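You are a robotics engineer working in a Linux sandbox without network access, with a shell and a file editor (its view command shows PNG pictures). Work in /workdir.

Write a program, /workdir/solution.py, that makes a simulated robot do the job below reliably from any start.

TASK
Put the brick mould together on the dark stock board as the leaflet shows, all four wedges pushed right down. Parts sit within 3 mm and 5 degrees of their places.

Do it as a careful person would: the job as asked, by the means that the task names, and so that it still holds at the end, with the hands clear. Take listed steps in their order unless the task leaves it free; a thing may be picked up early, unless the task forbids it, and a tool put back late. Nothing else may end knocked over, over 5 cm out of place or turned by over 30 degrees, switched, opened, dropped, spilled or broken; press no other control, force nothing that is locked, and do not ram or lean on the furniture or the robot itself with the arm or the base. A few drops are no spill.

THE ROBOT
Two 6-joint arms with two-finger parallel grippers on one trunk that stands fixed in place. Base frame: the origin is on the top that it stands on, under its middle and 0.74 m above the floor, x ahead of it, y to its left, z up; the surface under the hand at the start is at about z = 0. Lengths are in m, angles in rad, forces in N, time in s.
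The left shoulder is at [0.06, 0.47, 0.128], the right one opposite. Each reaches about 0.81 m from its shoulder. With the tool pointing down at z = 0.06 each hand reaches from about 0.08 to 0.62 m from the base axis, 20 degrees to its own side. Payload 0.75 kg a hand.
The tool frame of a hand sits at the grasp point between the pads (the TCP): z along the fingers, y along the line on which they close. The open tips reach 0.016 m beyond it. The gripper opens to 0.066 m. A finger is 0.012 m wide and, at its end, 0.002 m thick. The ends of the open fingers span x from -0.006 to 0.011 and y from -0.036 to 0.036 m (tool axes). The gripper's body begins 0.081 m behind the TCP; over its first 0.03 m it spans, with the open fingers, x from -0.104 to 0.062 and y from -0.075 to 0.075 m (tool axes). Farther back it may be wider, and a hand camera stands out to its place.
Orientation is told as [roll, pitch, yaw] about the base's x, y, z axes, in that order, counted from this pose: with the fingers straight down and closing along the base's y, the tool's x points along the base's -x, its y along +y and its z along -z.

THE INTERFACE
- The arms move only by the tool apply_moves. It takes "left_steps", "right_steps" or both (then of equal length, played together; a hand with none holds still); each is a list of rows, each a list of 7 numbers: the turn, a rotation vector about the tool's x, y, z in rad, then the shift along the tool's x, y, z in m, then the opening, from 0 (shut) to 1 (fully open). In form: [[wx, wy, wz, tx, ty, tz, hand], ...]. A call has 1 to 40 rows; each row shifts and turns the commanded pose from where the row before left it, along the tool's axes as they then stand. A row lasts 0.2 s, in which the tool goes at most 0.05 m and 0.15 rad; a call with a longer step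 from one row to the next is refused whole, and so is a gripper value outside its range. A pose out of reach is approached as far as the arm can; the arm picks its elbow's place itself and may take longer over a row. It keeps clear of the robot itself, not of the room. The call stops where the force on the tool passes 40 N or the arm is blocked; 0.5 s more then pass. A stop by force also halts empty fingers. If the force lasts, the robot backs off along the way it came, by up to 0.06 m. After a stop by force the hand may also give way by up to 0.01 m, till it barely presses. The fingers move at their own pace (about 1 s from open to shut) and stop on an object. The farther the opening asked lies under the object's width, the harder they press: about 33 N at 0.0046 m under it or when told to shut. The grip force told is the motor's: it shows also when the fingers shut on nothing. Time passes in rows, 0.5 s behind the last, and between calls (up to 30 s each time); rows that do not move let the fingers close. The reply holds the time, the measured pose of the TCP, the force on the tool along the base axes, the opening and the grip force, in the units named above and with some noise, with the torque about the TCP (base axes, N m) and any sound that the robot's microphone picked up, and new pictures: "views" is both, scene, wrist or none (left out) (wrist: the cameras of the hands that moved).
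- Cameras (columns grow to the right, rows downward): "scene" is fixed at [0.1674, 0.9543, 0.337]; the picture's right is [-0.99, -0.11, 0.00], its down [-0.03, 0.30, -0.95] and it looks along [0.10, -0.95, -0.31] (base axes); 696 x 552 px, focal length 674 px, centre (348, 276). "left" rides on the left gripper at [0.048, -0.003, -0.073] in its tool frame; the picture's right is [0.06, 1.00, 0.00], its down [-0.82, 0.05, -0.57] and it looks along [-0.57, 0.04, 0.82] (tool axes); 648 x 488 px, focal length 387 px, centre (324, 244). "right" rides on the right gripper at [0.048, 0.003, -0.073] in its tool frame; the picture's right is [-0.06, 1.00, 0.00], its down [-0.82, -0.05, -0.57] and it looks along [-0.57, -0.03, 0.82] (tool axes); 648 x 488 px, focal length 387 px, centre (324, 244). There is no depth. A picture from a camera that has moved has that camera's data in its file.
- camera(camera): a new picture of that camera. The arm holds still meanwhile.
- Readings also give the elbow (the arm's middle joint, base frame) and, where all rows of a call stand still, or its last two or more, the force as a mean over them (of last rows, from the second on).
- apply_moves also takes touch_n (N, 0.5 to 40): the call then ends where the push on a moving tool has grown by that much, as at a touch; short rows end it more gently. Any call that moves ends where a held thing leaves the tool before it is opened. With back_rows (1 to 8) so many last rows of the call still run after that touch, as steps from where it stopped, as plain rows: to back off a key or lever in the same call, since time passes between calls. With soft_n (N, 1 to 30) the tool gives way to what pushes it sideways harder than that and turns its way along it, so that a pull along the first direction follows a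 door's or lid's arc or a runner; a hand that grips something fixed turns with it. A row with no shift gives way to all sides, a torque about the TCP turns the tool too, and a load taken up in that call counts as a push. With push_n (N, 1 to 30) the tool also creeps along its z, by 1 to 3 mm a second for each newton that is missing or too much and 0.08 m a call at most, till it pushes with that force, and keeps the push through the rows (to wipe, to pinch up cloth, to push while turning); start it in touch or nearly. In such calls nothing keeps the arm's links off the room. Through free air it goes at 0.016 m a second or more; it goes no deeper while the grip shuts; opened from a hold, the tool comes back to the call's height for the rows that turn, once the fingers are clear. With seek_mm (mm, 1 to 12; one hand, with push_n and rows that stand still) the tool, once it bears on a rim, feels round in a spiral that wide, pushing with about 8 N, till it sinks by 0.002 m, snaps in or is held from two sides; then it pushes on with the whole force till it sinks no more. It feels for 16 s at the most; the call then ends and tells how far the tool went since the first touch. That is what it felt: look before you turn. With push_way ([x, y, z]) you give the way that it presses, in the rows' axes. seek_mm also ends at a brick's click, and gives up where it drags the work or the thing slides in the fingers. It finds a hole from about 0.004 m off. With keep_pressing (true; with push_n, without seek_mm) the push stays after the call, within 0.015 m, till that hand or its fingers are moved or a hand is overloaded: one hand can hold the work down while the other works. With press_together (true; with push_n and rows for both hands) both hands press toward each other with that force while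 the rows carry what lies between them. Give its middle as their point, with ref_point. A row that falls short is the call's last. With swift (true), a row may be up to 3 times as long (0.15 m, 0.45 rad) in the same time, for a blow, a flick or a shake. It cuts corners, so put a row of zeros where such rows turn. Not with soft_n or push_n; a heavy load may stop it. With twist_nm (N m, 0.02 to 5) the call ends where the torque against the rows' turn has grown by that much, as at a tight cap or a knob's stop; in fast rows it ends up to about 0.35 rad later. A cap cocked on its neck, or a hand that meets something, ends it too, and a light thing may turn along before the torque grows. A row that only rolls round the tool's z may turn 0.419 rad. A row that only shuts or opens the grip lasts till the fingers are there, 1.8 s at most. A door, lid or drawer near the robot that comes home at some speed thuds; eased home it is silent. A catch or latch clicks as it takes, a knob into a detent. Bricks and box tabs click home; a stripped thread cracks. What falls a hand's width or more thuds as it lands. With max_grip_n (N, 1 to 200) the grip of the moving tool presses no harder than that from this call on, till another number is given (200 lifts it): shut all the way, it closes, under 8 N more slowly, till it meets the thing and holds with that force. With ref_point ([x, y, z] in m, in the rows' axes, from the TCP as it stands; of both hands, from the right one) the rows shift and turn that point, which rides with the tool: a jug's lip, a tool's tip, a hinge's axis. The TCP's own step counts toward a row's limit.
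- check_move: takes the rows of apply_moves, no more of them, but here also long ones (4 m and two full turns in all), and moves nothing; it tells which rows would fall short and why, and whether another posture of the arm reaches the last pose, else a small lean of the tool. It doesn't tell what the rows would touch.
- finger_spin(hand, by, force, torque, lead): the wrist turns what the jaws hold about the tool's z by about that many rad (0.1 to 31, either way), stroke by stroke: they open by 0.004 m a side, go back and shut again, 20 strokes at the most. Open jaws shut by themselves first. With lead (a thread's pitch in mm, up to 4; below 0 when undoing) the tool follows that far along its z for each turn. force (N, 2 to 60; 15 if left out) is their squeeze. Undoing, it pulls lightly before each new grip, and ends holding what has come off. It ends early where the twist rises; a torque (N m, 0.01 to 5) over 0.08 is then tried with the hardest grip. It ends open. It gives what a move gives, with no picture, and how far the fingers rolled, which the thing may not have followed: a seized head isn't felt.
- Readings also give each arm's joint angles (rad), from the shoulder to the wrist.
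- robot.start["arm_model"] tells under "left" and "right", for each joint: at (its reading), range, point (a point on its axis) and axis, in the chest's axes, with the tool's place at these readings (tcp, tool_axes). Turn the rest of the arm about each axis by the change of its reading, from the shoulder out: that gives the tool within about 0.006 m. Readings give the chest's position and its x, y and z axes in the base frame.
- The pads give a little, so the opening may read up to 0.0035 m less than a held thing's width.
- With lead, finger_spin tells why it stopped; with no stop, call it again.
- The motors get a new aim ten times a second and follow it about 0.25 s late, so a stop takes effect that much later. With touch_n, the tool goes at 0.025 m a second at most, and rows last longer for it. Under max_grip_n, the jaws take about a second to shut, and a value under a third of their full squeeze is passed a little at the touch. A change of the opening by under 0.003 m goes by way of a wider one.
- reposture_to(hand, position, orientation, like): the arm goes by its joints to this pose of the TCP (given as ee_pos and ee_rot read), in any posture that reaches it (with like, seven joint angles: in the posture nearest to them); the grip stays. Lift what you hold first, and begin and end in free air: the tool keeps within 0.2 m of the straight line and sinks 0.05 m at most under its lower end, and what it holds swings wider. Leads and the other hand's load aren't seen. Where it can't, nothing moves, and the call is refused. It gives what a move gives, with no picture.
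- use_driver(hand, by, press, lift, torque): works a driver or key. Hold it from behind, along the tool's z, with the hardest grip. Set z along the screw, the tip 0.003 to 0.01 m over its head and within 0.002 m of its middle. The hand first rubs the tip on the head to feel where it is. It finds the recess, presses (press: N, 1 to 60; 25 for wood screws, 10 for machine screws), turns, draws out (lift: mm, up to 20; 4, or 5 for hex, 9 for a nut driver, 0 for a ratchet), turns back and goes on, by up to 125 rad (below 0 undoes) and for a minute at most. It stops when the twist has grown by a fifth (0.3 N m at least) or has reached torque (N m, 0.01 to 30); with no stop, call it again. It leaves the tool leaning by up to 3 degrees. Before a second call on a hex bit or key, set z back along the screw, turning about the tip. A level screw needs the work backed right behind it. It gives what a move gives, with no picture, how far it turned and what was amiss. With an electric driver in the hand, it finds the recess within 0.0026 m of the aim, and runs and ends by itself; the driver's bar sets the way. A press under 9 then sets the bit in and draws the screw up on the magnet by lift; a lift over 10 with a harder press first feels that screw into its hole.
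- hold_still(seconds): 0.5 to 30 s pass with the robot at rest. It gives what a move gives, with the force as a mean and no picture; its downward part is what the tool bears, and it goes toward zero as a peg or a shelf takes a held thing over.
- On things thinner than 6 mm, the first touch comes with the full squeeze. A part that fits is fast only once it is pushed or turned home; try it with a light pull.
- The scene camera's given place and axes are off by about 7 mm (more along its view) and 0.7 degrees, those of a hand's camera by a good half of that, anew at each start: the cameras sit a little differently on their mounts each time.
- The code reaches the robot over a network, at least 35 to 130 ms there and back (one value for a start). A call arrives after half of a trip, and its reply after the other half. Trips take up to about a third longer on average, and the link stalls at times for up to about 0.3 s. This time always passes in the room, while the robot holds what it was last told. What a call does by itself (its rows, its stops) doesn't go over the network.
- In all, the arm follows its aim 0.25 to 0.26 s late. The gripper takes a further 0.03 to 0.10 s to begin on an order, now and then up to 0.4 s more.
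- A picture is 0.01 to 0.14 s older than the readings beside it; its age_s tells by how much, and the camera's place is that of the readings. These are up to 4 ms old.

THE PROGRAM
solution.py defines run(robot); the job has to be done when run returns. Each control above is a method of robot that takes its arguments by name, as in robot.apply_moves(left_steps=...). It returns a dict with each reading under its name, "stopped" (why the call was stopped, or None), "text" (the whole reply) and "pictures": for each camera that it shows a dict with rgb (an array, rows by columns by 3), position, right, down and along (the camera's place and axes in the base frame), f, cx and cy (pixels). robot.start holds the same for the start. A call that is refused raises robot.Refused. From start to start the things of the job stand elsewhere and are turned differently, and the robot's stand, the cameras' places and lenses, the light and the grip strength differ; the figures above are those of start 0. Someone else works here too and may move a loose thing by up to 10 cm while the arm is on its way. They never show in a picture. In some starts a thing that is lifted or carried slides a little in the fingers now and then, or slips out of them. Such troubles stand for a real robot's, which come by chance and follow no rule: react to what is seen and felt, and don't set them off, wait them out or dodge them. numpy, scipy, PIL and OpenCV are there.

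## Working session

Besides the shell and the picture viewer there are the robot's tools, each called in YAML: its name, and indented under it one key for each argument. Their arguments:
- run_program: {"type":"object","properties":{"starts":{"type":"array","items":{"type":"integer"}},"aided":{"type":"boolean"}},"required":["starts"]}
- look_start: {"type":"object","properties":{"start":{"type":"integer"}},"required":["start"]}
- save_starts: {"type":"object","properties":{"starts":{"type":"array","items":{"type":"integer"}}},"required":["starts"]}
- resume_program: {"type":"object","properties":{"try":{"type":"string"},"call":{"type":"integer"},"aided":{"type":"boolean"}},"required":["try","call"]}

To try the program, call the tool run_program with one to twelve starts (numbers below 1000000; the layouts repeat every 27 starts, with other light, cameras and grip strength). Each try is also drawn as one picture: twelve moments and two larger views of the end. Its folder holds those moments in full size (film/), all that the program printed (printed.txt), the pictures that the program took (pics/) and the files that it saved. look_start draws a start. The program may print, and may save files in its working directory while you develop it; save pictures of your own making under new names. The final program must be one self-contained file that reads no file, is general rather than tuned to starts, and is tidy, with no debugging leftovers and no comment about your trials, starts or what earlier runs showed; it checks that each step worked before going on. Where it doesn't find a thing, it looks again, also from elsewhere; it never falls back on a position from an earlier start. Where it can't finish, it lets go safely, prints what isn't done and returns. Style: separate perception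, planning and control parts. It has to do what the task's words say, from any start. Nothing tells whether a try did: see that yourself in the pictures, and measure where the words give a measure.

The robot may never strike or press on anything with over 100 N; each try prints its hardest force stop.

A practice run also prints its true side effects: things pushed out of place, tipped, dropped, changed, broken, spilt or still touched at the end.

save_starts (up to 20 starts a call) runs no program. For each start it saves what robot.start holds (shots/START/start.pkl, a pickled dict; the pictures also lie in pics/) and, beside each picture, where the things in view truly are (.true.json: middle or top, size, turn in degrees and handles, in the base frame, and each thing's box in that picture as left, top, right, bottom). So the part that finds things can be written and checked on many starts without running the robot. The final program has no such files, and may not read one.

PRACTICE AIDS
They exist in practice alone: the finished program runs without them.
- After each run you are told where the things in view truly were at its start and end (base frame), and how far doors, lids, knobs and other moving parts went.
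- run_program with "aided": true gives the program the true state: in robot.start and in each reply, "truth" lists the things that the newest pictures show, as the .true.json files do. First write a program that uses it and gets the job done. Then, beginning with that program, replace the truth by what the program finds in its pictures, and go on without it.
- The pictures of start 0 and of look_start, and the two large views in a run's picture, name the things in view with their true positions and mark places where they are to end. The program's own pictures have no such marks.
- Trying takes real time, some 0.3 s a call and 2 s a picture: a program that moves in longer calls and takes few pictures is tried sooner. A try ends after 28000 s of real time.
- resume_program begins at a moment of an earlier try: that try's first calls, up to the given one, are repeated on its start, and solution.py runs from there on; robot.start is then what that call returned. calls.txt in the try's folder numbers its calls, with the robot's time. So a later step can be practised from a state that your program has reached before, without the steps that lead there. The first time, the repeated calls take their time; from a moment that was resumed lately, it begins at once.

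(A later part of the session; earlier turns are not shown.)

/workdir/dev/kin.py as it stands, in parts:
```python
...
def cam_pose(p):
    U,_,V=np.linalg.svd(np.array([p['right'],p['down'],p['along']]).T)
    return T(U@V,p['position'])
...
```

View /workdir/out/a.png

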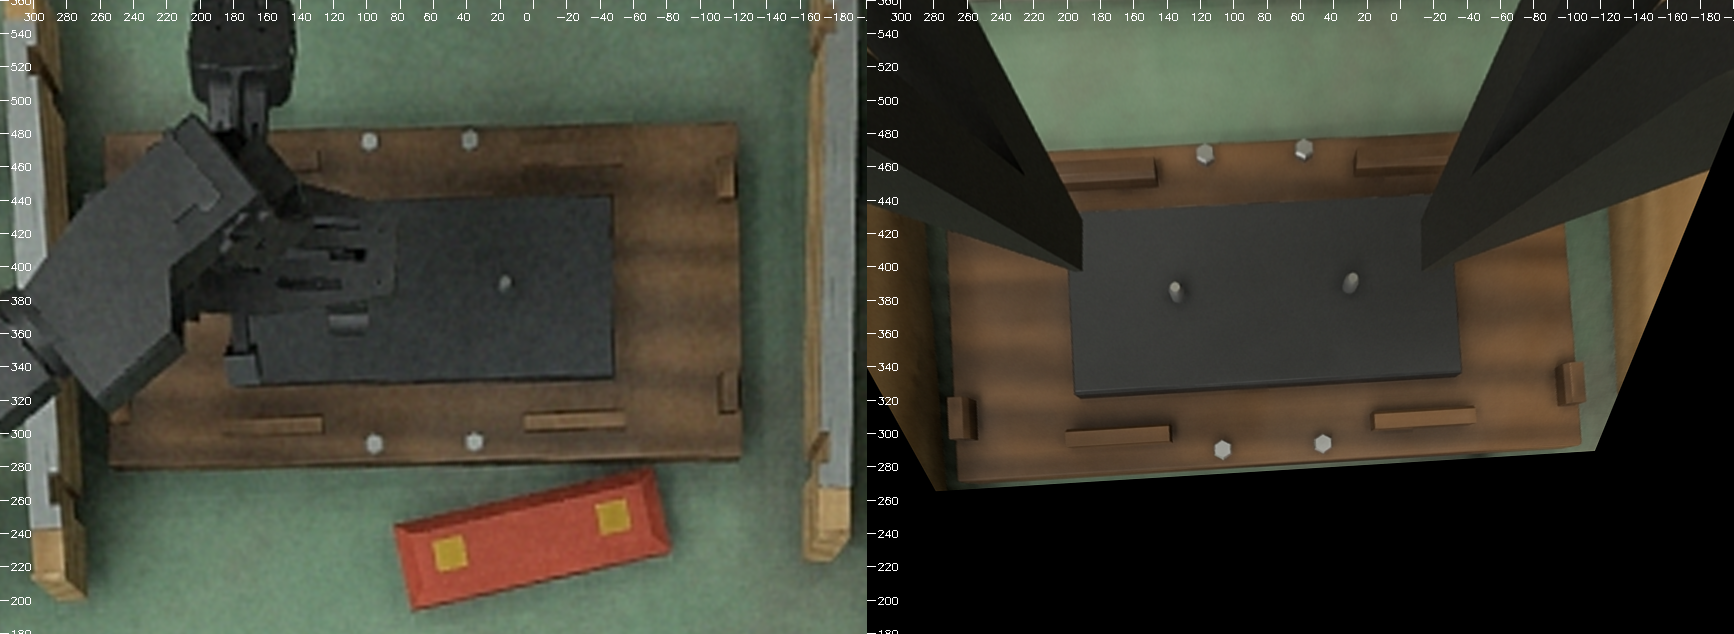

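```bash
cd /workdir; cat > dev/solids.py <<'E'
import numpy as np, cv2
from scipy.spatial import ConvexHull
from kin import *
GREEN,WOOD,GREY,RED,BLUE,YELLOW,HIDDEN=range(7)
def hull(V):
    H=ConvexHull(V); P=[]
    for e in H.equations:
        if not any(np.abs(e-q).max()<1e-6 for q in P): P.append(e)
    P=np.array(P); on=np.abs(V@P[:,:3].T+P[:,3])<1e-7
    E=[]
    for a in range(len(P)):
        for b in range(a):
            k=np.nonzero(on[:,a]&on[:,b])[0]
            if len(k)>=2:
                d=V[k]@np.cross(P[a,:3],P[b,:3]); E.append((k[d.argmin()],k[d.argmax()],a,b))
    return P,E
class Shape:
    def __init__(s,solids,step=.003):
        s.V=np.vstack([v for v,m in solids])*1e-3
        H=[hull(np.array(v,float)*1e-3) for v,m in solids]
        K=max(len(p) for p,e in H); s.planes=np.zeros((len(H),K,4)); s.planes[:,:,3]=-1
        s.mat=np.array([m for v,m in solids]); ij=[];t=[];own=[];o=0
        for n,((P,E),(v,m)) in enumerate(zip(H,solids)):
            s.planes[n,:len(P)]=P
            for i,j,a,b in E:
                L=np.linalg.norm(s.V[o+i]-s.V[o+j])
                if L<.0025 or m==HIDDEN: continue
                k=max(1,int(round(L/(step if L<.06 else step*1.6))))
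                for u in (np.arange(k)+.5)/k: ij.append((o+i,o+j)); t.append(u); own.append((n,a,b))
            o+=len(v)
        s.ij=np.array(ij,int).reshape(-1,2); s.t=np.array(t)[:,None]; s.own=np.array(own,int).reshape(-1,3)
        s.pts=s.points(s.V); d=s.V[s.ij[:,1]]-s.V[s.ij[:,0]]; s.dirs=d/np.linalg.norm(d,axis=1)[:,None]
        s.lo,s.hi=s.V.min(0),s.V.max(0)
    def points(s,V): return V[s.ij[:,0]]*(1-s.t)+V[s.ij[:,1]]*s.t
    def cast(s,o,D):
        n=len(D); T_=np.full(n,np.inf); S=np.zeros(n,int); F=np.zeros(n,int)
        with np.errstate(all='ignore'):
            a,b=(s.lo-o)/D,(s.hi-o)/D
            k=np.nonzero(np.maximum(np.minimum(a,b).max(1),0)<=np.maximum(a,b).min(1))[0]
            if len(k):
                den=(D[k]@s.planes[:,:,:3].reshape(-1,3).T).reshape(len(k),*s.planes.shape[:2])
                t=-(s.planes[:,:,:3]@o+s.planes[:,:,3])/den
                tin=np.where(den<0,t,-np.inf); tout=np.where(den>=0,t,np.inf).min(2)
                f=tin.argmax(2); tin=tin.max(2); tin[(tin>tout)|(tin<=0)]=np.inf
                j=tin.argmin(1); r=np.arange(len(k)); T_[k]=tin[r,j]; S[k]=j; F[k]=f[r,j]
        return T_,S,F
def box(x,y,z,x2=None,y2=None):
    x2=x2 or x; y2=y2 or y
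    return np.array([(a,b,z[0]) for a in x for b in y]+[(a,b,z[1]) for a in x2 for b in y2],float)
def pm(a): return (-a,a)
def mirrored(v,xs=(1,-1),ys=(1,-1)): return [v*[a,b,1] for a in xs for b in ys]
def prism(n,c,rings,ph=0):
    a=np.arange(n)*2*np.pi/n+ph
    return np.vstack([np.c_[c[0]+r*np.cos(a),c[1]+r*np.sin(a),np.full(n,z)] for r,z in rings])
DIM=dict(bw=100,bl=190,bh=18,pw=53,pl=113,ph=26,pc=1,ci=73,ci2=76,co=83,c0=60,c1=120,ch=26,
 s0=50,s1=74,si=177,si2=179,so=187,sh=26,boltx=90,bolty=30,boltr=5.5,bolth=22,piny=50,pinr=4,pinr2=2.5,pinh=38,
 sl=175,st=9,sH=82,gb=2.5,g0=113,g1=132,g0b=113.,g1b=132.,n0=145.5,n1=171,n1b=170.,nz=75,liph=82,cap=1,
 el=60,et=8,eH=82,
 yl=91.5,yw=11.5,yi=85.5,yib=85.5,yz0=32,yz1=37,yr=40,yH=43,h0=71,h1=85,hw=6.5,
 fl=80,fw=26,fz=12,fH=20,fl2=72,fw2=18,sq=9.5,sqx=50,
 wh=10,wh2=8,wz0=44,wz1=60,wH=62,wsx=6,wsy=6,wtx=3.5,wty=3.5,wk=24,
 hl=49.5,hw_=22,hH=48,hx=23,hh=7)
def build(d):
    d=type('D',(),d); S={}
    S['board']=[(box(pm(d.bw),pm(d.bl),(0,d.bh)),WOOD),
      (np.vstack([box(pm(d.pw),pm(d.pl),(d.bh,d.ph-d.pc)),box(pm(d.pw-d.pc),pm(d.pl-d.pc),(0,d.ph))[4:]]),GREY)]
    S['board']+=[(v,WOOD) for v in mirrored(box((d.ci,d.co),(d.c0,d.c1),(d.bh,d.ch),(d.ci2,d.co)))]
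    S['board']+=[(v,WOOD) for v in mirrored(box((d.s0,d.s1),(d.si,d.so),(d.bh,d.sh),None,(d.si2,d.so)))]
    S['board']+=[(v,GREY) for v in mirrored(prism(6,(d.boltx,d.bolty),[(d.boltr,d.bh),(d.boltr,d.bolth)]))]
    S['board']+=[(v,HIDDEN) for v in mirrored(prism(6,(0,d.piny),[(d.pinr,d.ph),(d.pinr2,d.pinh)]),xs=(1,))]
    z=d.sH-d.cap; side=[]
    for zz,m in (((0,z),WOOD),((z,d.sH),GREY)):
        lo=m==WOOD
        side+=[(box(pm(d.n0),(-d.st,d.gb),zz),m),(box(pm(d.g0b if lo else d.g0),(d.gb,d.st),zz,pm(d.g0)),m)]
        side+=[(v,m) for v in mirrored(box((d.g1b if lo else d.g1,d.n0),(d.gb,d.st),zz,(d.g1,d.n0)),ys=(1,))]
    side+=[(v,WOOD) for v in mirrored(box((d.n0,d.sl),pm(d.st),(0,d.nz)),ys=(1,))]
    side+=[(v,WOOD) for v in mirrored(box((d.n1b,d.sl),pm(d.st),(d.nz,d.liph),(d.n1,d.sl)),ys=(1,))]
    S['side']=side
    S['end']=[(box(pm(d.el),pm(d.et),(0,d.eH-d.cap)),WOOD),(box(pm(d.el),pm(d.et),(d.eH-d.cap,d.eH)),GREY)]
    zz=(d.yz0,d.yz1)
    y=[box(pm(d.h0),pm(d.yw),zz),box(pm(d.yr),pm(d.yw),(d.yz1,d.yH))]+mirrored(box((d.h0,d.h1),(d.hw,d.yw),zz))
    y+=mirrored(box((d.h1,d.yl),pm(d.yw),zz),ys=(1,))+mirrored(box((d.yib,d.yl),pm(d.yw),(0,d.yz0),(d.yi,d.yl)),ys=(1,))
    S['yoke']=[(v,BLUE) for v in y]
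    S['frog']=[(np.vstack([box(pm(d.fl),pm(d.fw),(0,d.fz)),box(pm(d.fl2),pm(d.fw2),(0,d.fH))[4:]]),RED)]
    S['frog']+=[(v,YELLOW) for v in mirrored(box((d.sqx-d.sq,d.sqx+d.sq),pm(d.sq),(d.fH-1,d.fH+.05)),ys=(1,))]
    S['wedge']=[(np.vstack([box(pm(d.wh),pm(d.wh),(d.wz0,d.wz1)),box(pm(d.wh2),pm(d.wh2),(0,d.wH))[4:]]),YELLOW),
       (box(pm(d.wtx),pm(d.wty),(0,d.wk),pm(d.wsx),pm(d.wsy)),WOOD),(box(pm(d.wsx),pm(d.wsy),(d.wk,d.wz0)),WOOD)]
    S['holder']=[(box(pm(d.hl),pm(d.hw_),(0,d.hH)),WOOD)]
    return S
def chroma(rgb):
    l=np.log(np.asarray(rgb,np.float32)+6); return np.stack([l[...,0]-l[...,1],l[...,2]-l[...,1]],-1)
PROTO=np.array([[-.22,-.22],[.30,-.50],[0,-.02],[.95,-.3],[-.5,.42],[.17,-1.5]],np.float32)
SPREAD=np.array([[.09,.09],[.11,.2],[.08,.1],[.25,.25],[.2,.2],[.14,.38]],np.float32)
def classify(c):
    e=-.5*(((c[...,None,:]-PROTO)/SPREAD)**2).sum(-1); e=np.exp(e-e.max(-1,keepdims=True)); return e/e.sum(-1,keepdims=True)
class View:
    def __init__(s,p,C=None,mask=None):
        s.rgb=p['rgb']; s.f=p['f']; s.c=np.array([p['cx'],p['cy']])-.5; s.C=cam_pose(p) if C is None else C
        s.img=s.rgb.astype(np.float32); s.h,s.w=s.rgb.shape[:2]
        s.mask=np.zeros((s.h,s.w),bool) if mask is None else mask
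        s.cast=np.zeros(2,np.float32)
    def project(s,P,C=None):
        C=s.C if C is None else C
        X=(P-C[:3,3])@C[:3,:3]
        return X[:,:2]/np.maximum(X[:,2:],1e-3)*s.f+s.c,X[:,2]
    def rays(s,uv): return np.c_[(uv-s.c)/s.f,np.ones(len(uv))]@s.C[:3,:3].T
    def inside(s,uv,m=3):
        ok=(uv[:,0]>m)&(uv[:,0]<s.w-1-m)&(uv[:,1]>m)&(uv[:,1]<s.h-1-m)
        k=np.nonzero(ok)[0]; ok[k]=~s.mask[uv[k,1].round().astype(int),uv[k,0].round().astype(int)]; return ok
def cast(view,things,uv):
    D=view.rays(uv); o=view.C[:3,3]; n=len(D)
    t=np.where(D[:,2]<-1e-6,-o[2]/np.minimum(D[:,2],-1e-6),9.)+1e-3; who=np.full((n,3),-1); mat=np.full(n,GREEN); nrm=np.tile([0,0,1.],(n,1))
    for i,(sh,M) in enumerate(things):
        R=M[:3,:3]; t2,S,F=sh.cast((o-M[:3,3])@R,D@R); k=t2<t
        t[k]=t2[k]; who[k]=np.c_[np.full(k.sum(),i),S[k],F[k]]; mat[k]=sh.mat[S[k]]; nrm[k]=sh.planes[S[k],F[k],:3]@R.T
    return t,who,mat,nrm
def visible(view,things,i,off=1.3):
    sh,M=things[i]; R=M[:3,:3]; P=sh.pts@R.T+M[:3,3]
    uv,z=view.project(P); o=(view.C[:3,3]-M[:3,3])@R
    face=lambda c:(sh.planes[sh.own[:,0],sh.own[:,c],:3]*(o-sh.pts)).sum(1)>0
    k=np.nonzero((z>.02)&view.inside(uv)&(face(1)|face(2)))[0]
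    d=view.project(P[k]+sh.dirs[k]@R.T*1e-3)[0]-uv[k]; L=np.linalg.norm(d,axis=1)+1e-9; d/=L[:,None]; nn=np.c_[-d[:,1],d[:,0]]
    t,who,mat,nrm=cast(view,things,np.vstack([uv[k]-nn*off,uv[k]+nn*off])); n=len(k)
    t=t.reshape(2,n); who=who.reshape(2,n,3); mat=mat.reshape(2,n); nrm=nrm.reshape(2,n,3)
    own=(who[...,0]==i)&(who[...,1]==sh.own[k,0])&((who[...,2]==sh.own[k,1])|(who[...,2]==sh.own[k,2]))
    tol=.001+8*off*z[k]/view.f
    X=view.C[:3,3]+view.rays(np.vstack([uv[k]-nn*off,uv[k]+nn*off])).reshape(2,n,3)*t[...,None]
    through=np.abs(((X-P[k])*nrm).sum(2))<1e-4
    behind=t>z[k]-1e-4
    flat=through.all(0)&((nrm[0]*nrm[1]).sum(1)>.9)&(mat[0]==mat[1])
    ok=own.any(0)&(through|behind).all(0)&~flat&(mat!=HIDDEN).all(0)&(L>.25e-3*view.f/z[k])
    return dict(k=k[ok],uv=uv[k][ok],n=nn[ok],mat=mat[:,ok],z=z[k][ok],nrm=nrm[:,ok],who=who[:,ok,0])
def search(view,e,reach):
    """offset of the best matching picture edge along each normal"""
    n=len(e['k'])
    if n==0: return np.zeros(0),np.zeros(0)
    step=.5 if reach<=4 else 1.; pad=int(2.5/step); m=int(np.ceil(reach/step))
    s=np.arange(-m-pad,m+pad+1)*step; tang=e['n'][:,::-1]*[1,-1]
    G=e['uv'][:,None]+s[None,:,None]*e['n'][:,None]
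    prof=sum(cv2.remap(view.img,(G+a*tang[:,None]).astype(np.float32),None,cv2.INTER_LINEAR,borderMode=cv2.BORDER_REPLICATE) for a in (-1.5,-.5,.5,1.5))/4
    free=view.inside(G.reshape(-1,2),1).reshape(n,-1)
    h=int(1/step); g=np.linalg.norm(np.roll(prof,-h,1)-np.roll(prof,h,1),axis=2)/np.sqrt(prof.mean(2)+20)
    p=classify(chroma(prof)-view.cast); r=np.arange(n)
    pa,pb=p[r,:,e['mat'][0]],p[r,:,e['mat'][1]]
    c=np.arange(pad,len(s)-pad); same=(e['mat'][0]==e['mat'][1])[:,None]
    like=(pa[:,c-pad]+.03)*(pb[:,c+pad]+.03)
    peak=(g[:,c]>=g[:,c-1])&(g[:,c]>g[:,c+1])&free[:,c-pad]&free[:,c+pad]
    sc=np.where(peak,np.minimum(g[:,c],4)*like*np.exp(-.5*(s[c]/reach)**2),0)
    j=sc.argmax(1); best=sc[r,j]; j=c[j]
    a,b,cc=g[r,j-1],g[r,j],g[r,j+1]
    off=s[j]+step*np.clip(.5*(a-cc)/np.minimum(a-2*b+cc,-1e-6),-.5,.5)
    w=np.clip((best-.5)/1.5,0,1)*np.where(same[:,0],.5 if reach<=4 else .1,1)
    return off,w
def draw(view,things,sc=1,idx=None):
    im=cv2.resize(view.rgb[:,:,::-1],None,fx=sc,fy=sc,interpolation=cv2.INTER_CUBIC).copy()
    for i in (range(len(things)) if idx is None else idx):
        e=visible(view,things,i); off,w=search(view,e,2)
        for u,o,ww in zip(e['uv'],off,w):
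            cv2.circle(im,tuple(((u+.5)*sc*4-2).round().astype(int)),4,(0,255,0) if ww>.1 and abs(o)<.7 else (0,255,255) if ww>.1 else (255,0,255),-1,cv2.LINE_AA,2)
    return im
def dark_fingers(rgb):
    g=cv2.GaussianBlur(rgb.astype(np.float32),(0,0),1).max(2)
    m=np.zeros(g.shape,np.uint8)
    return m
E
cat > tools/fing0.py <<'E'
import pickle,cv2,numpy as np
out=[]
for h in ('left','right'):
    A=[]
    for s in range(27):
        im=pickle.load(open(f'shots/{s}/start.pkl','rb'))['pictures'][h]['rgb'].astype(float)
        A.append(im)
    out.append(np.clip(np.mean(A,0)*1.8,0,255)[:,:,::-1])
    out.append(np.clip(np.max(A,0),0,255)[:,:,::-1])
cv2.imwrite('out/a.png',np.vstack([np.hstack(out[:2]),np.hstack(out[2:])]).astype(np.uint8))
E
python3 tools/fing0.py
```

```text
(no output)
```

View /workdir/out/a.png

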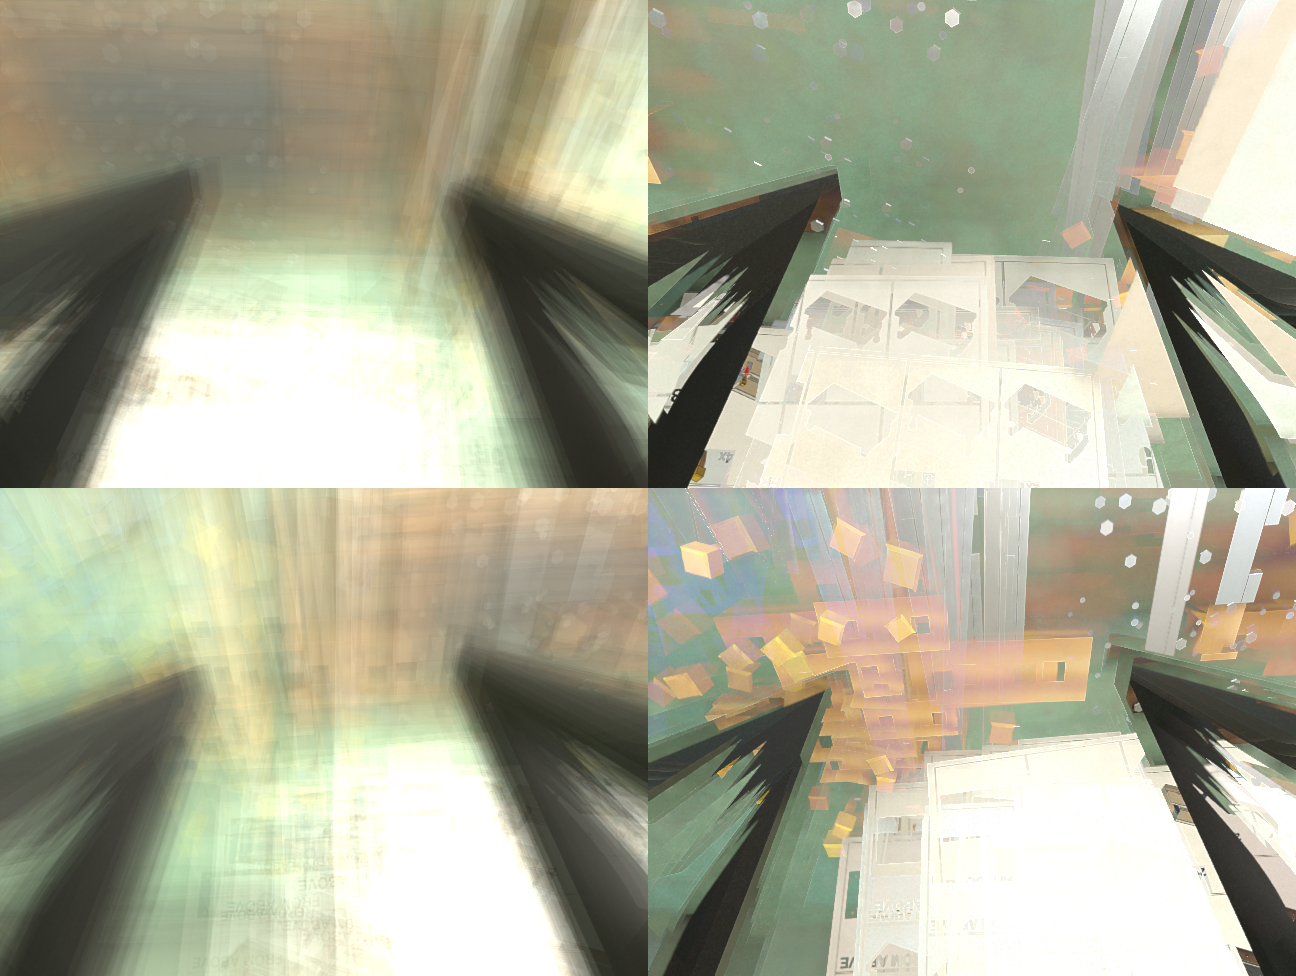

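```bash
cd /workdir; cat > tools/bundle.py <<'E'
import sys,pickle,cv2,numpy as np,json,time
sys.path.insert(0,'dev')
from solids import *
import solids
run=sys.argv[1]
log=pickle.load(open(run+'/log.pkl','rb'))
NAMES={'frog block':('frog',0),'mould side':('side',0),'mould end':('end',90),'steel yoke':('yoke',90),'wedge':('wedge',0),'wedge holder':('holder',0)}
objs=[['board',np.array([.385,.066,0.015])]]
for t in json.load(open('shots/4/pics/000_scene.true.json'))['things']:
    if t['name'] in NAMES: n,a=NAMES[t['name']]; objs.append([n,np.array([*t['centre'][:2],np.radians(t['yaw']+a)])])
prior=[o[1].copy() for o in objs]
pose=lambda v:T(rv([0,0,v[2]]),[v[0],v[1],0])
views=[]
for h in ('left','right'):
    ps=[(i,r['pictures'][h]) for i,(t,c,r) in enumerate(log) if h in r.get('pictures',{})]
    mx=np.percentile([p['rgb'].max(2) for i,p in ps],85,axis=0)<70
    n,lab,st,_=cv2.connectedComponentsWithStats(cv2.morphologyEx(mx.astype(np.uint8),cv2.MORPH_OPEN,np.ones((3,3))))
    m=np.zeros(mx.shape,np.uint8)
    for j in np.argsort(-st[1:,4])[:2]+1: cv2.fillConvexPoly(m,cv2.convexHull(np.argwhere(lab==j)[:,::-1].astype(np.int32)),1)
    m=cv2.dilate(m,np.ones((7,7)))>0
    for i,p in ps:
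        v=View(p,mask=m); v.i=i; v.h_=h; v.C0=v.C.copy(); views.append(v)
        c=chroma(cv2.blur(v.img,(5,5)))[~m]; k=(np.abs(c-PROTO[0])<.15).all(1); v.cast=np.median(c[k],0)-PROTO[0]
dims=dict(DIM)
def world():
    S={k:Shape(v) for k,v in build(dims).items()}
    return S,[(S[n],pose(v)) for n,v in objs]
def nudge(C,d): return C@T(rv(d[3:]),d[:3])
def fitcam(v,things,reaches):
    for reach in reaches:
        P=[];N=[];U=[];W=[]
        for i,(sh,M) in enumerate(things):
            e=visible(v,things,i); off,w=search(v,e,reach)
            P.append(sh.pts[e['k']]@M[:3,:3].T+M[:3,3]); N.append(e['n']); U.append(e['uv']+e['n']*off[:,None]); W.append(w)
        P,N,U,W=map(np.concatenate,(P,N,U,W))
        for it in range(5):
            f=lambda C:((v.project(P,C)[0]-U)*N).sum(1)
            r=f(v.C); J=np.array([(f(nudge(v.C,d*1e-5))-r)/1e-5 for d in np.eye(6)]).T
            w=W/(1+(r/max(.7,reach/4))**2)**2
            D=inv(v.C0)@v.C; pr=np.r_[D[:3,3],lg(D[:3,:3])]; Wp=np.diag(1/np.array([.01]*3+[.05]*3)**2)*max(1,reach)**2
            v.C=nudge(v.C,-np.linalg.solve(J.T@(J*w[:,None])+Wp,J.T@(w*r)+Wp@pr))
    return ((np.abs(r)<1)*W).sum()/len(W)
if __name__=='__main__':
    S,things=world()
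    for v in views:
        q=fitcam(v,things,[40,30,20,14,8,5,3]); D=v.C@inv(v.C0)
        print(v.i,v.h_,'q %.2f'%q,((v.C[:3,3]-v.C0[:3,3])*1e3).round(1),np.degrees(lg(D[:3,:3])).round(1),v.cast.round(2))
    pickle.dump([v.C for v in views],open('out/cams.pkl','wb'))
    ims=[draw(v,things) for v in views if v.i in (2,4,6,14,16,18,21,25,33)]
    cv2.imwrite('out/a.png',np.vstack([np.hstack(ims[i:i+3]) for i in range(0,9,3)]))
E
time python3 tools/bundle.py runs/005_start4
```

```text
0 left q 0.31 [ 0.4 -0.6  2.6] [-0.9 -0.6 -2.7] [0.08 0.01]
2 left q 0.39 [-3.3 -6.4  1.2] [-0.9 -1.2 -2.7] [0.08 0.01]
3 left q 0.29 [ 0. -1.  3.] [-0.9 -0.9 -3.7] [0.08 0.01]
4 left q 0.36 [4.7 2.4 2.9] [-1.  -1.3 -4. ] [0.07 0.02]
5 left q 0.32 [ 6.2 -0.4  3.7] [-1.  -1.1 -3.8] [0.09 0.01]
6 left q 0.24 [ 1.8 -5.8  0.9] [-0.2 -1.2 -2.7] [0.09 0.02]
7 left q 0.28 [ 1.8 -0.7  3.1] [-1.   0.  -3.2] [0.08 0.  ]
8 left q 0.33 [-0.5 -7.1  4.1] [ 0.9 -1.7 -2.6] [0.08 0.01]
9 left q 0.23 [ 1.2 -2.8  2.1] [-0.3  0.2 -2.5] [0.08 0.  ]
10 left q 0.28 [ 6.6 -8.1  3.6] [ 0.1  0.1 -3.3] [0.08 0.02]
11 left q 0.32 [-1.7 -2.1  4.4] [-1.3 -0.4 -3.1] [0.07 0.01]
12 left q 0.27 [ 1.4  6.7 -0.6] [-2.1 -1.2 -2.8] [0.08 0.02]
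13 left q 0.36 [-2.8 -6.1  2.6] [-1.5 -1.  -2.8] [0.07 0.02]
14 left q 0.38 [-7.7  2.5  1.2] [-1.5 -1.6 -3.9] [0.07 0.01]
15 left q 0.32 [-4.   1.8 -1. ] [-1.2 -2.9 -3.2] [0.08 0.02]
16 left q 0.45 [-8.4 -5.6  1.6] [-0.6 -0.4 -4. ] [0.08 0.02]
17 left q 0.39 [-4.8 -6.4  2. ] [-0.9 -0.6 -3.8] [0.09 0.04]
18 left q 0.58 [-8.3  0.5  0.4] [ 1.8 -1.5 -3.7] [0.09 0.03]
19 left q 0.39 [-0.9  5.8  0.5] [ 1.3 -1.4 -3.9] [0.08 0.02]
20 left q 0.69 [-5.   0.3  3.3] [ 0.2 -0.1 -4.5] [0.09 0.04]
21 left q 0.32 [ 0.9  3.9 -0.6] [ 0.4 -2.3 -3.4] [0.08 0.  ]
22 left q 0.30 [-3.1  4.  -0.4] [ 1.  -2.3 -3.7] [ 0.08 -0.  ]
23 left q 0.52 [-7.7  0.8 -0.8] [ 0.7 -1.7 -4.2] [0.1  0.02]
0 right q 0.51 [5.2 5.5 3.2] [1.1 1.3 0.5] [ 0.11 -0.02]
25 right q 0.30 [ 9.4 -3.3  5.8] [-0.4  2.3  0.6] [0.13 0.  ]
26 right q 0.18 [4.4 1.8 1.6] [-0.7  1.8 -0.2] [0.14 0.  ]
27 right q 0.24 [-7.3  1.   4.3] [-0.8  0.4 -0.1] [0.13 0.  ]
28 right q 0.32 [-2.6 -2.3  3.5] [-0.9  2.4  0.1] [0.13 0.01]
29 right q 0.23 [-4.6 -5.   0.8] [-0.4  0.1  1.4] [ 0.13 -0.  ]
30 right q 0.30 [-3.7 -4.9 -9.6] [-0.1 -1.4  1.4] [ 0.13 -0.02]
31 right q 0.30 [10.2 -9.2 -1.1] [-0.3  1.2  1.5] [ 0.12 -0.02]
32 right q 0.50 [ 9.3 -1.6  4.5] [-0.4  2.8 -0.3] [ 0.12 -0.02]
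33 right q 0.32 [-2.6  2.9  5.2] [-0.4  2.7 -0.3] [ 0.13 -0.  ]
34 right q 0.59 [  7.3 -10.3   6. ] [-0.2  2.4 -0.4] [ 0.12 -0.02]
real	0m17.846s
user	0m26.365s
sys	0m1.553s
```

View /workdir/out/a.png

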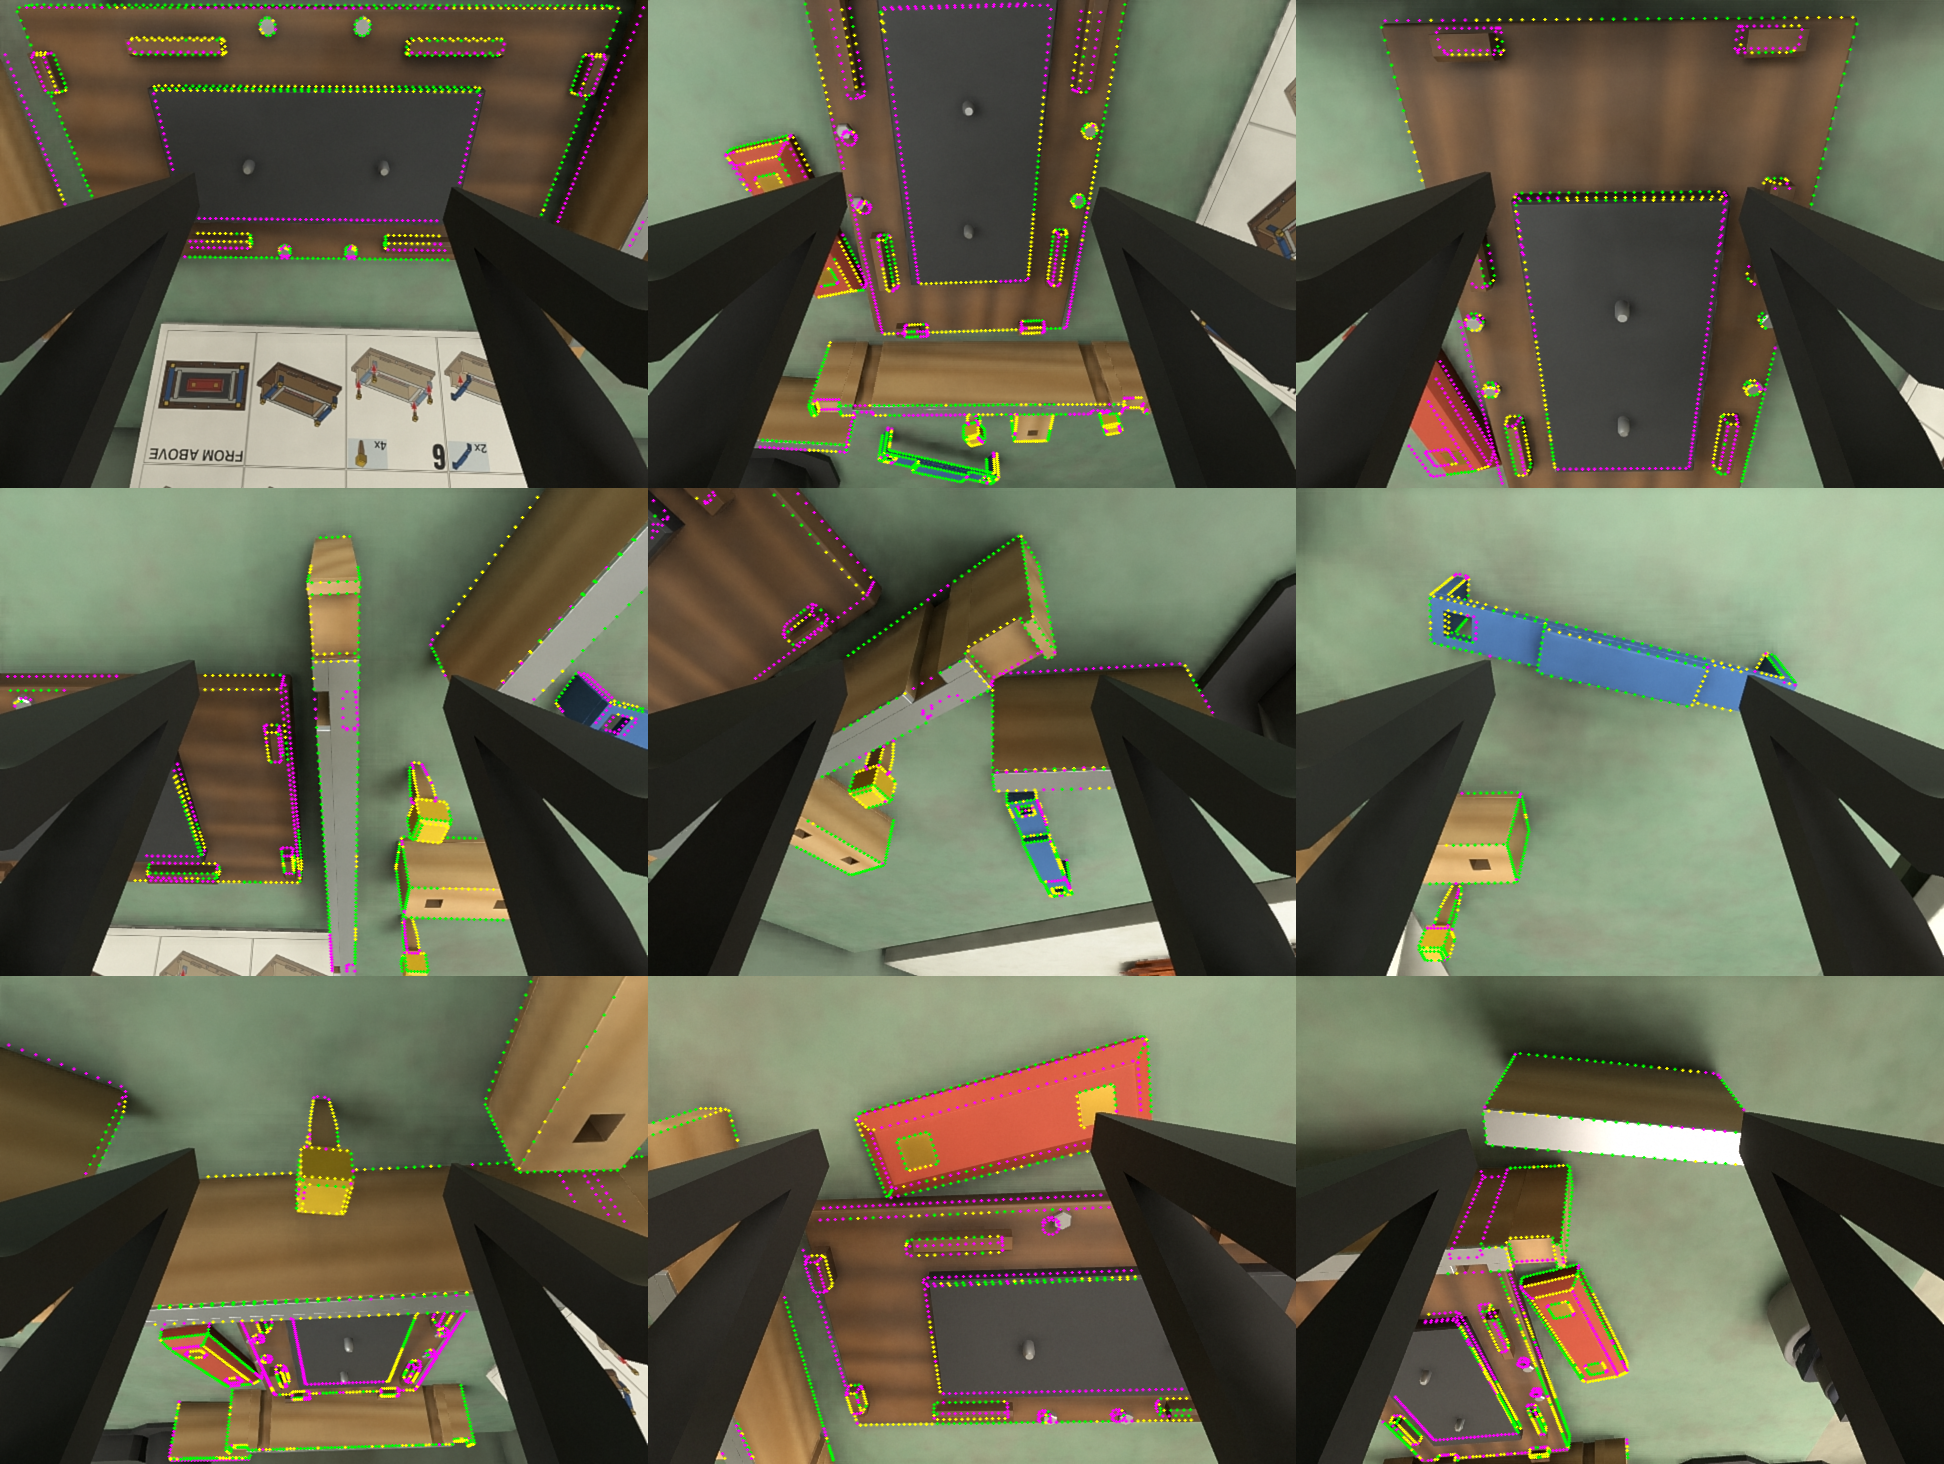

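```bash
cd /workdir; sed -i "s/'mould side':('side',0)/'mould side':('side',180)/" tools/bundle.py; cat > tools/bundle2.py <<'E'
exec(open('tools/bundle.py').read().split("if __name__")[0])
import scipy.sparse as sp, os
for v,C in zip(views,pickle.load(open('out/cams.pkl','rb'))): v.C=C
objs[0][1][2]=0.01
if os.path.exists('out/state.pkl') and len(sys.argv)>2:
    Cs,ob,dm=pickle.load(open('out/state.pkl','rb')); objs[:]=ob; dims.update(dm)
    for v,C in zip(views,Cs): v.C=C
fixed='sl st sH el et eH yl yw yH fl fw fH wh wH hl hw_ hH hx hh piny pinr pinr2 pinh cap'.split()
free=[k for k in dims if k not in fixed]
def verts(d): return {k:np.vstack([v for v,m in s])*1e-3 for k,s in build(d).items()}
k1=0.;df=0.
for reach in ([8,6,6,4,4,3,3,2,2] if len(sys.argv)<3 else [3,2,2]):
    S,things=world(); V0=verts(dims); dV={}
    for k in free:
        V1=verts({**dims,k:dims[k]+.01}); dV[k]={n:(V1[n]-V0[n])/.01 for n in V0 if np.abs(V1[n]-V0[n]).max()>0}
    nv,no=len(views),len(objs); NP=6*nv+3*no+len(free)+2
    rowsJ=[];rs=[];ws=[]
    for a,v in enumerate(views):
        for i,(sh,M) in enumerate(things):
            e=visible(v,things,i)
            if len(e['k'])==0: continue
            off,w=search(v,e,reach); ok=w>0
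            if ok.sum()==0: continue
            k=e['k'][ok]; N=e['n'][ok]; P=sh.pts[k]@M[:3,:3].T+M[:3,3]; X=(P-v.C[:3,3])@v.C[:3,:3]
            g=np.c_[N/X[:,2:],-(N*X[:,:2]).sum(1)/X[:,2]**2]*v.f; gw=g@v.C[:3,:3].T
            J=np.zeros((len(k),NP),np.float32); J[:,6*a:6*a+3]=-g; J[:,6*a+3:6*a+6]=np.cross(g,X)
            o=6*nv+3*i; J[:,o:o+2]=gw[:,:2]; J[:,o+2]=np.cross(P-M[:3,3],gw)[:,2]
            for j,name in enumerate(free):
                if objs[i][0] in dV[name]: J[:,6*nv+3*no+j]=((sh.points(dV[name][objs[i][0]])[k]@M[:3,:3].T)*gw).sum(1)
            x=X[:,:2]/X[:,2:]; J[:,-1]=(x*N).sum(1)*(x**2).sum(1)*v.f; J[:,-2]=(x*N).sum(1)*v.f
            rowsJ.append(sp.csr_matrix(J)); rs.append(-off[ok]); ws.append(w[ok]*np.minimum(1,(.25/X[:,2])**2))
    J=sp.vstack(rowsJ).astype(float); r=np.concatenate(rs); W=np.concatenate(ws)
    Wp=np.zeros(NP); pr=np.zeros(NP); Wp[:6*nv]=np.tile([1/.02**2]*3+[1/.1**2]*3,nv)
    for i in range(1,no): Wp[6*nv+3*i:6*nv+3*i+3]=[1/.0001**2]*2+[1/.002**2]; pr[6*nv+3*i:6*nv+3*i+3]=objs[i][1]-prior[i]
    Wp[6*nv+3*no:-2]=1/1.**2; Wp[-2:]=1e12
    x=np.zeros(NP)
    for it in range(6):
        res=r+J@x; w=W/(1+(res/max(.6,reach/3))**2)**2
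        H=(J.T@J.multiply(w[:,None])).toarray()+np.diag(Wp); x=-np.linalg.solve(H,J.T@(w*r)+Wp*pr)
    H2=H.copy(); H2[-1,-1]-=1e12;H2[-2,-2]-=1e12; x2=-np.linalg.solve(H2,J.T@(w*r)+Wp*pr)
    print(reach,len(r),'med',np.median(np.abs(res)).round(3),'df,k1',x2[-2:].round(4))
    for a,v in enumerate(views): v.C=nudge(v.C,x[6*a:6*a+6])
    for i in range(no): objs[i][1]=objs[i][1]+x[6*nv+3*i:6*nv+3*i+3]
    for j,k in enumerate(free): dims[k]+=x[6*nv+3*no+j]
sd=np.sqrt(np.diag(np.linalg.inv(H)))[6*nv+3*no:]
print(', '.join(f'{k}={dims[k]:.2f}({s:.2f})' for k,s in zip(free,sd)))
print(objs[0])
pickle.dump(([v.C for v in views],objs,dims),open('out/state.pkl','wb'))
for v in views:
    D=v.C@inv(v.C0); print(v.i,v.h_,((v.C[:3,3]-v.C0[:3,3])*1e3).round(1),np.degrees(lg(D[:3,:3])).round(1))
S,things=world()
ims=[draw(v,things) for v in views if v.i in (2,6,10,14,16,18,21,25,33)]
cv2.imwrite('out/a.png',np.vstack([np.hstack(ims[i:i+3]) for i in range(0,9,3)]))
E
export OMP_NUM_THREADS=1 OPENBLAS_NUM_THREADS=1; time python3 tools/bundle2.py runs/005_start4
```

```text
8 24359 med 0.442 df,k1 [-0.0022 -0.0003]
6 26445 med 0.347 df,k1 [-0.0022 -0.0011]
6 26811 med 0.333 df,k1 [-0.0023 -0.0007]
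4 26380 med 0.344 df,k1 [-0.0023 -0.0013]
4 26257 med 0.344 df,k1 [-0.0024 -0.0014]
3 25849 med 0.327 df,k1 [-0.0024 -0.0013]
3 25680 med 0.328 df,k1 [-0.0024 -0.0013]
2 25297 med 0.306 df,k1 [-0.0019 -0.001 ]
2 25013 med 0.3 df,k1 [-0.0018 -0.001 ]
bw=99.48(0.05), bl=189.54(0.07), bh=19.60(0.09), pw=53.66(0.04), pl=113.77(0.07), ph=30.32(0.10), pc=-0.31(0.07), ci=73.54(0.07), ci2=74.04(0.07), co=83.23(0.07), c0=60.35(0.13), c1=119.93(0.11), ch=26.83(0.12), s0=51.55(0.09), s1=75.50(0.10), si=176.09(0.10), si2=177.97(0.09), so=186.21(0.08), sh=30.68(0.12), boltx=90.09(0.06), bolty=30.05(0.05), boltr=5.60(0.05), bolth=24.55(0.12), gb=3.18(0.08), g0=115.11(0.13), g1=131.73(0.17), g0b=114.40(0.15), g1b=131.52(0.20), n0=146.26(0.08), n1=171.13(0.11), n1b=170.37(0.16), nz=77.13(0.11), liph=82.09(0.18), yi=86.08(0.40), yib=86.15(0.22), yz0=31.44(0.17), yz1=36.21(0.12), yr=39.74(0.12), h0=73.21(0.13), h1=85.41(0.16), hw=6.16(0.10), fz=10.96(0.10), fl2=69.98(0.08), fw2=16.12(0.05), sq=9.18(0.04), sqx=49.99(0.06), wh2=8.25(0.09), wz0=42.37(0.11), wz1=60.06(0.12), wsx=5.51(0.11), wsy=5.71(0.09), wtx=2.62(0.16), wty=2.91(0.15), wk=24.94(0.57)
['board', array([ 3.80222698e-01,  7.02191101e-02, -1.81023671e-04])]
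0 left [-7.3  0.5  1.1] [-0.9 -1.4 -3.6]
2 left [-8.7  0.1  1.3] [-1.  -1.5 -3.5]
3 left [-4.8  2.7  0.7] [-1.2 -1.6 -3.6]
4 left [0.4 2.3 2. ] [-1.  -1.5 -3.6]
5 left [ 1.3 -0.7  1.9] [-1.1 -1.3 -3.5]
6 left [0.4 1.3 1.3] [-1.  -1.1 -3.9]
7 left [-9.8  2.5 -0.7] [-1.3 -2.2 -4.1]
8 left [0.3 1.5 0.9] [-0.7 -1.2 -3.8]
9 left [-7.9  1.3 -0.3] [-0.8 -1.7 -3.9]
10 left [-0.   0.9  0.5] [-1.2 -1.1 -3.9]
11 left [-8.3 -0.  -0.1] [-1.1 -1.8 -3.8]
12 left [-0.8  1.6  1.1] [-1.4 -1.  -3.9]
13 left [-8.7 -0.2  0.9] [-1.3 -1.6 -3.7]
14 left [-7.4  0.5  0.7] [-0.9 -1.5 -3.9]
15 left [0.1 1.8 0.7] [-1.  -1.5 -3.8]
16 left [-8.6 -5.7  1.3] [-0.6 -0.5 -4. ]
17 left [-6.3 -7.7  2.6] [-0.7 -1.1 -3.8]
18 left [-7.6  2.4  1.6] [ 1.4 -1.2 -3.8]
19 left [-1.9  5.4  1.8] [ 1.4 -1.4 -3.6]
20 left [-6.5 -5.3 -0.4] [ 1.4 -0.8 -3.8]
21 left [ 0.4  3.9 -0.3] [ 0.5 -2.4 -3.4]
22 left [-3.7  4.2 -1.1] [ 1.  -2.6 -3.6]
23 left [-7.   0.4 -1.4] [ 0.7 -1.8 -4.1]
0 right [11.2  3.6  4.4] [1.6 2.6 0.2]
25 right [11.5 -3.1  5.6] [-0.5  2.8  0.4]
26 right [7.4 1.4 5.9] [-0.6  2.9  0.3]
27 right [1.9 0.9 3.6] [-0.8  2.8  0.1]
28 right [-2.6 -2.9  2.5] [-0.8  2.4  0.1]
29 right [1.7 0.4 3.4] [-0.2  2.8  0.6]
30 right [7.2 0.9 5.1] [-0.3  3.   0.4]
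31 right [10.8 -5.2  4.4] [-0.2  2.6  0.7]
32 right [10.1 -1.7  4.8] [-0.5  2.9 -0.2]
33 right [-1.4  2.9  4.7] [-0.3  2.8 -0.1]
34 right [  9.  -10.4   4.6] [-0.5  2.7 -0.3]
real	0m22.637s
user	0m21.478s
sys	0m1.146s
```

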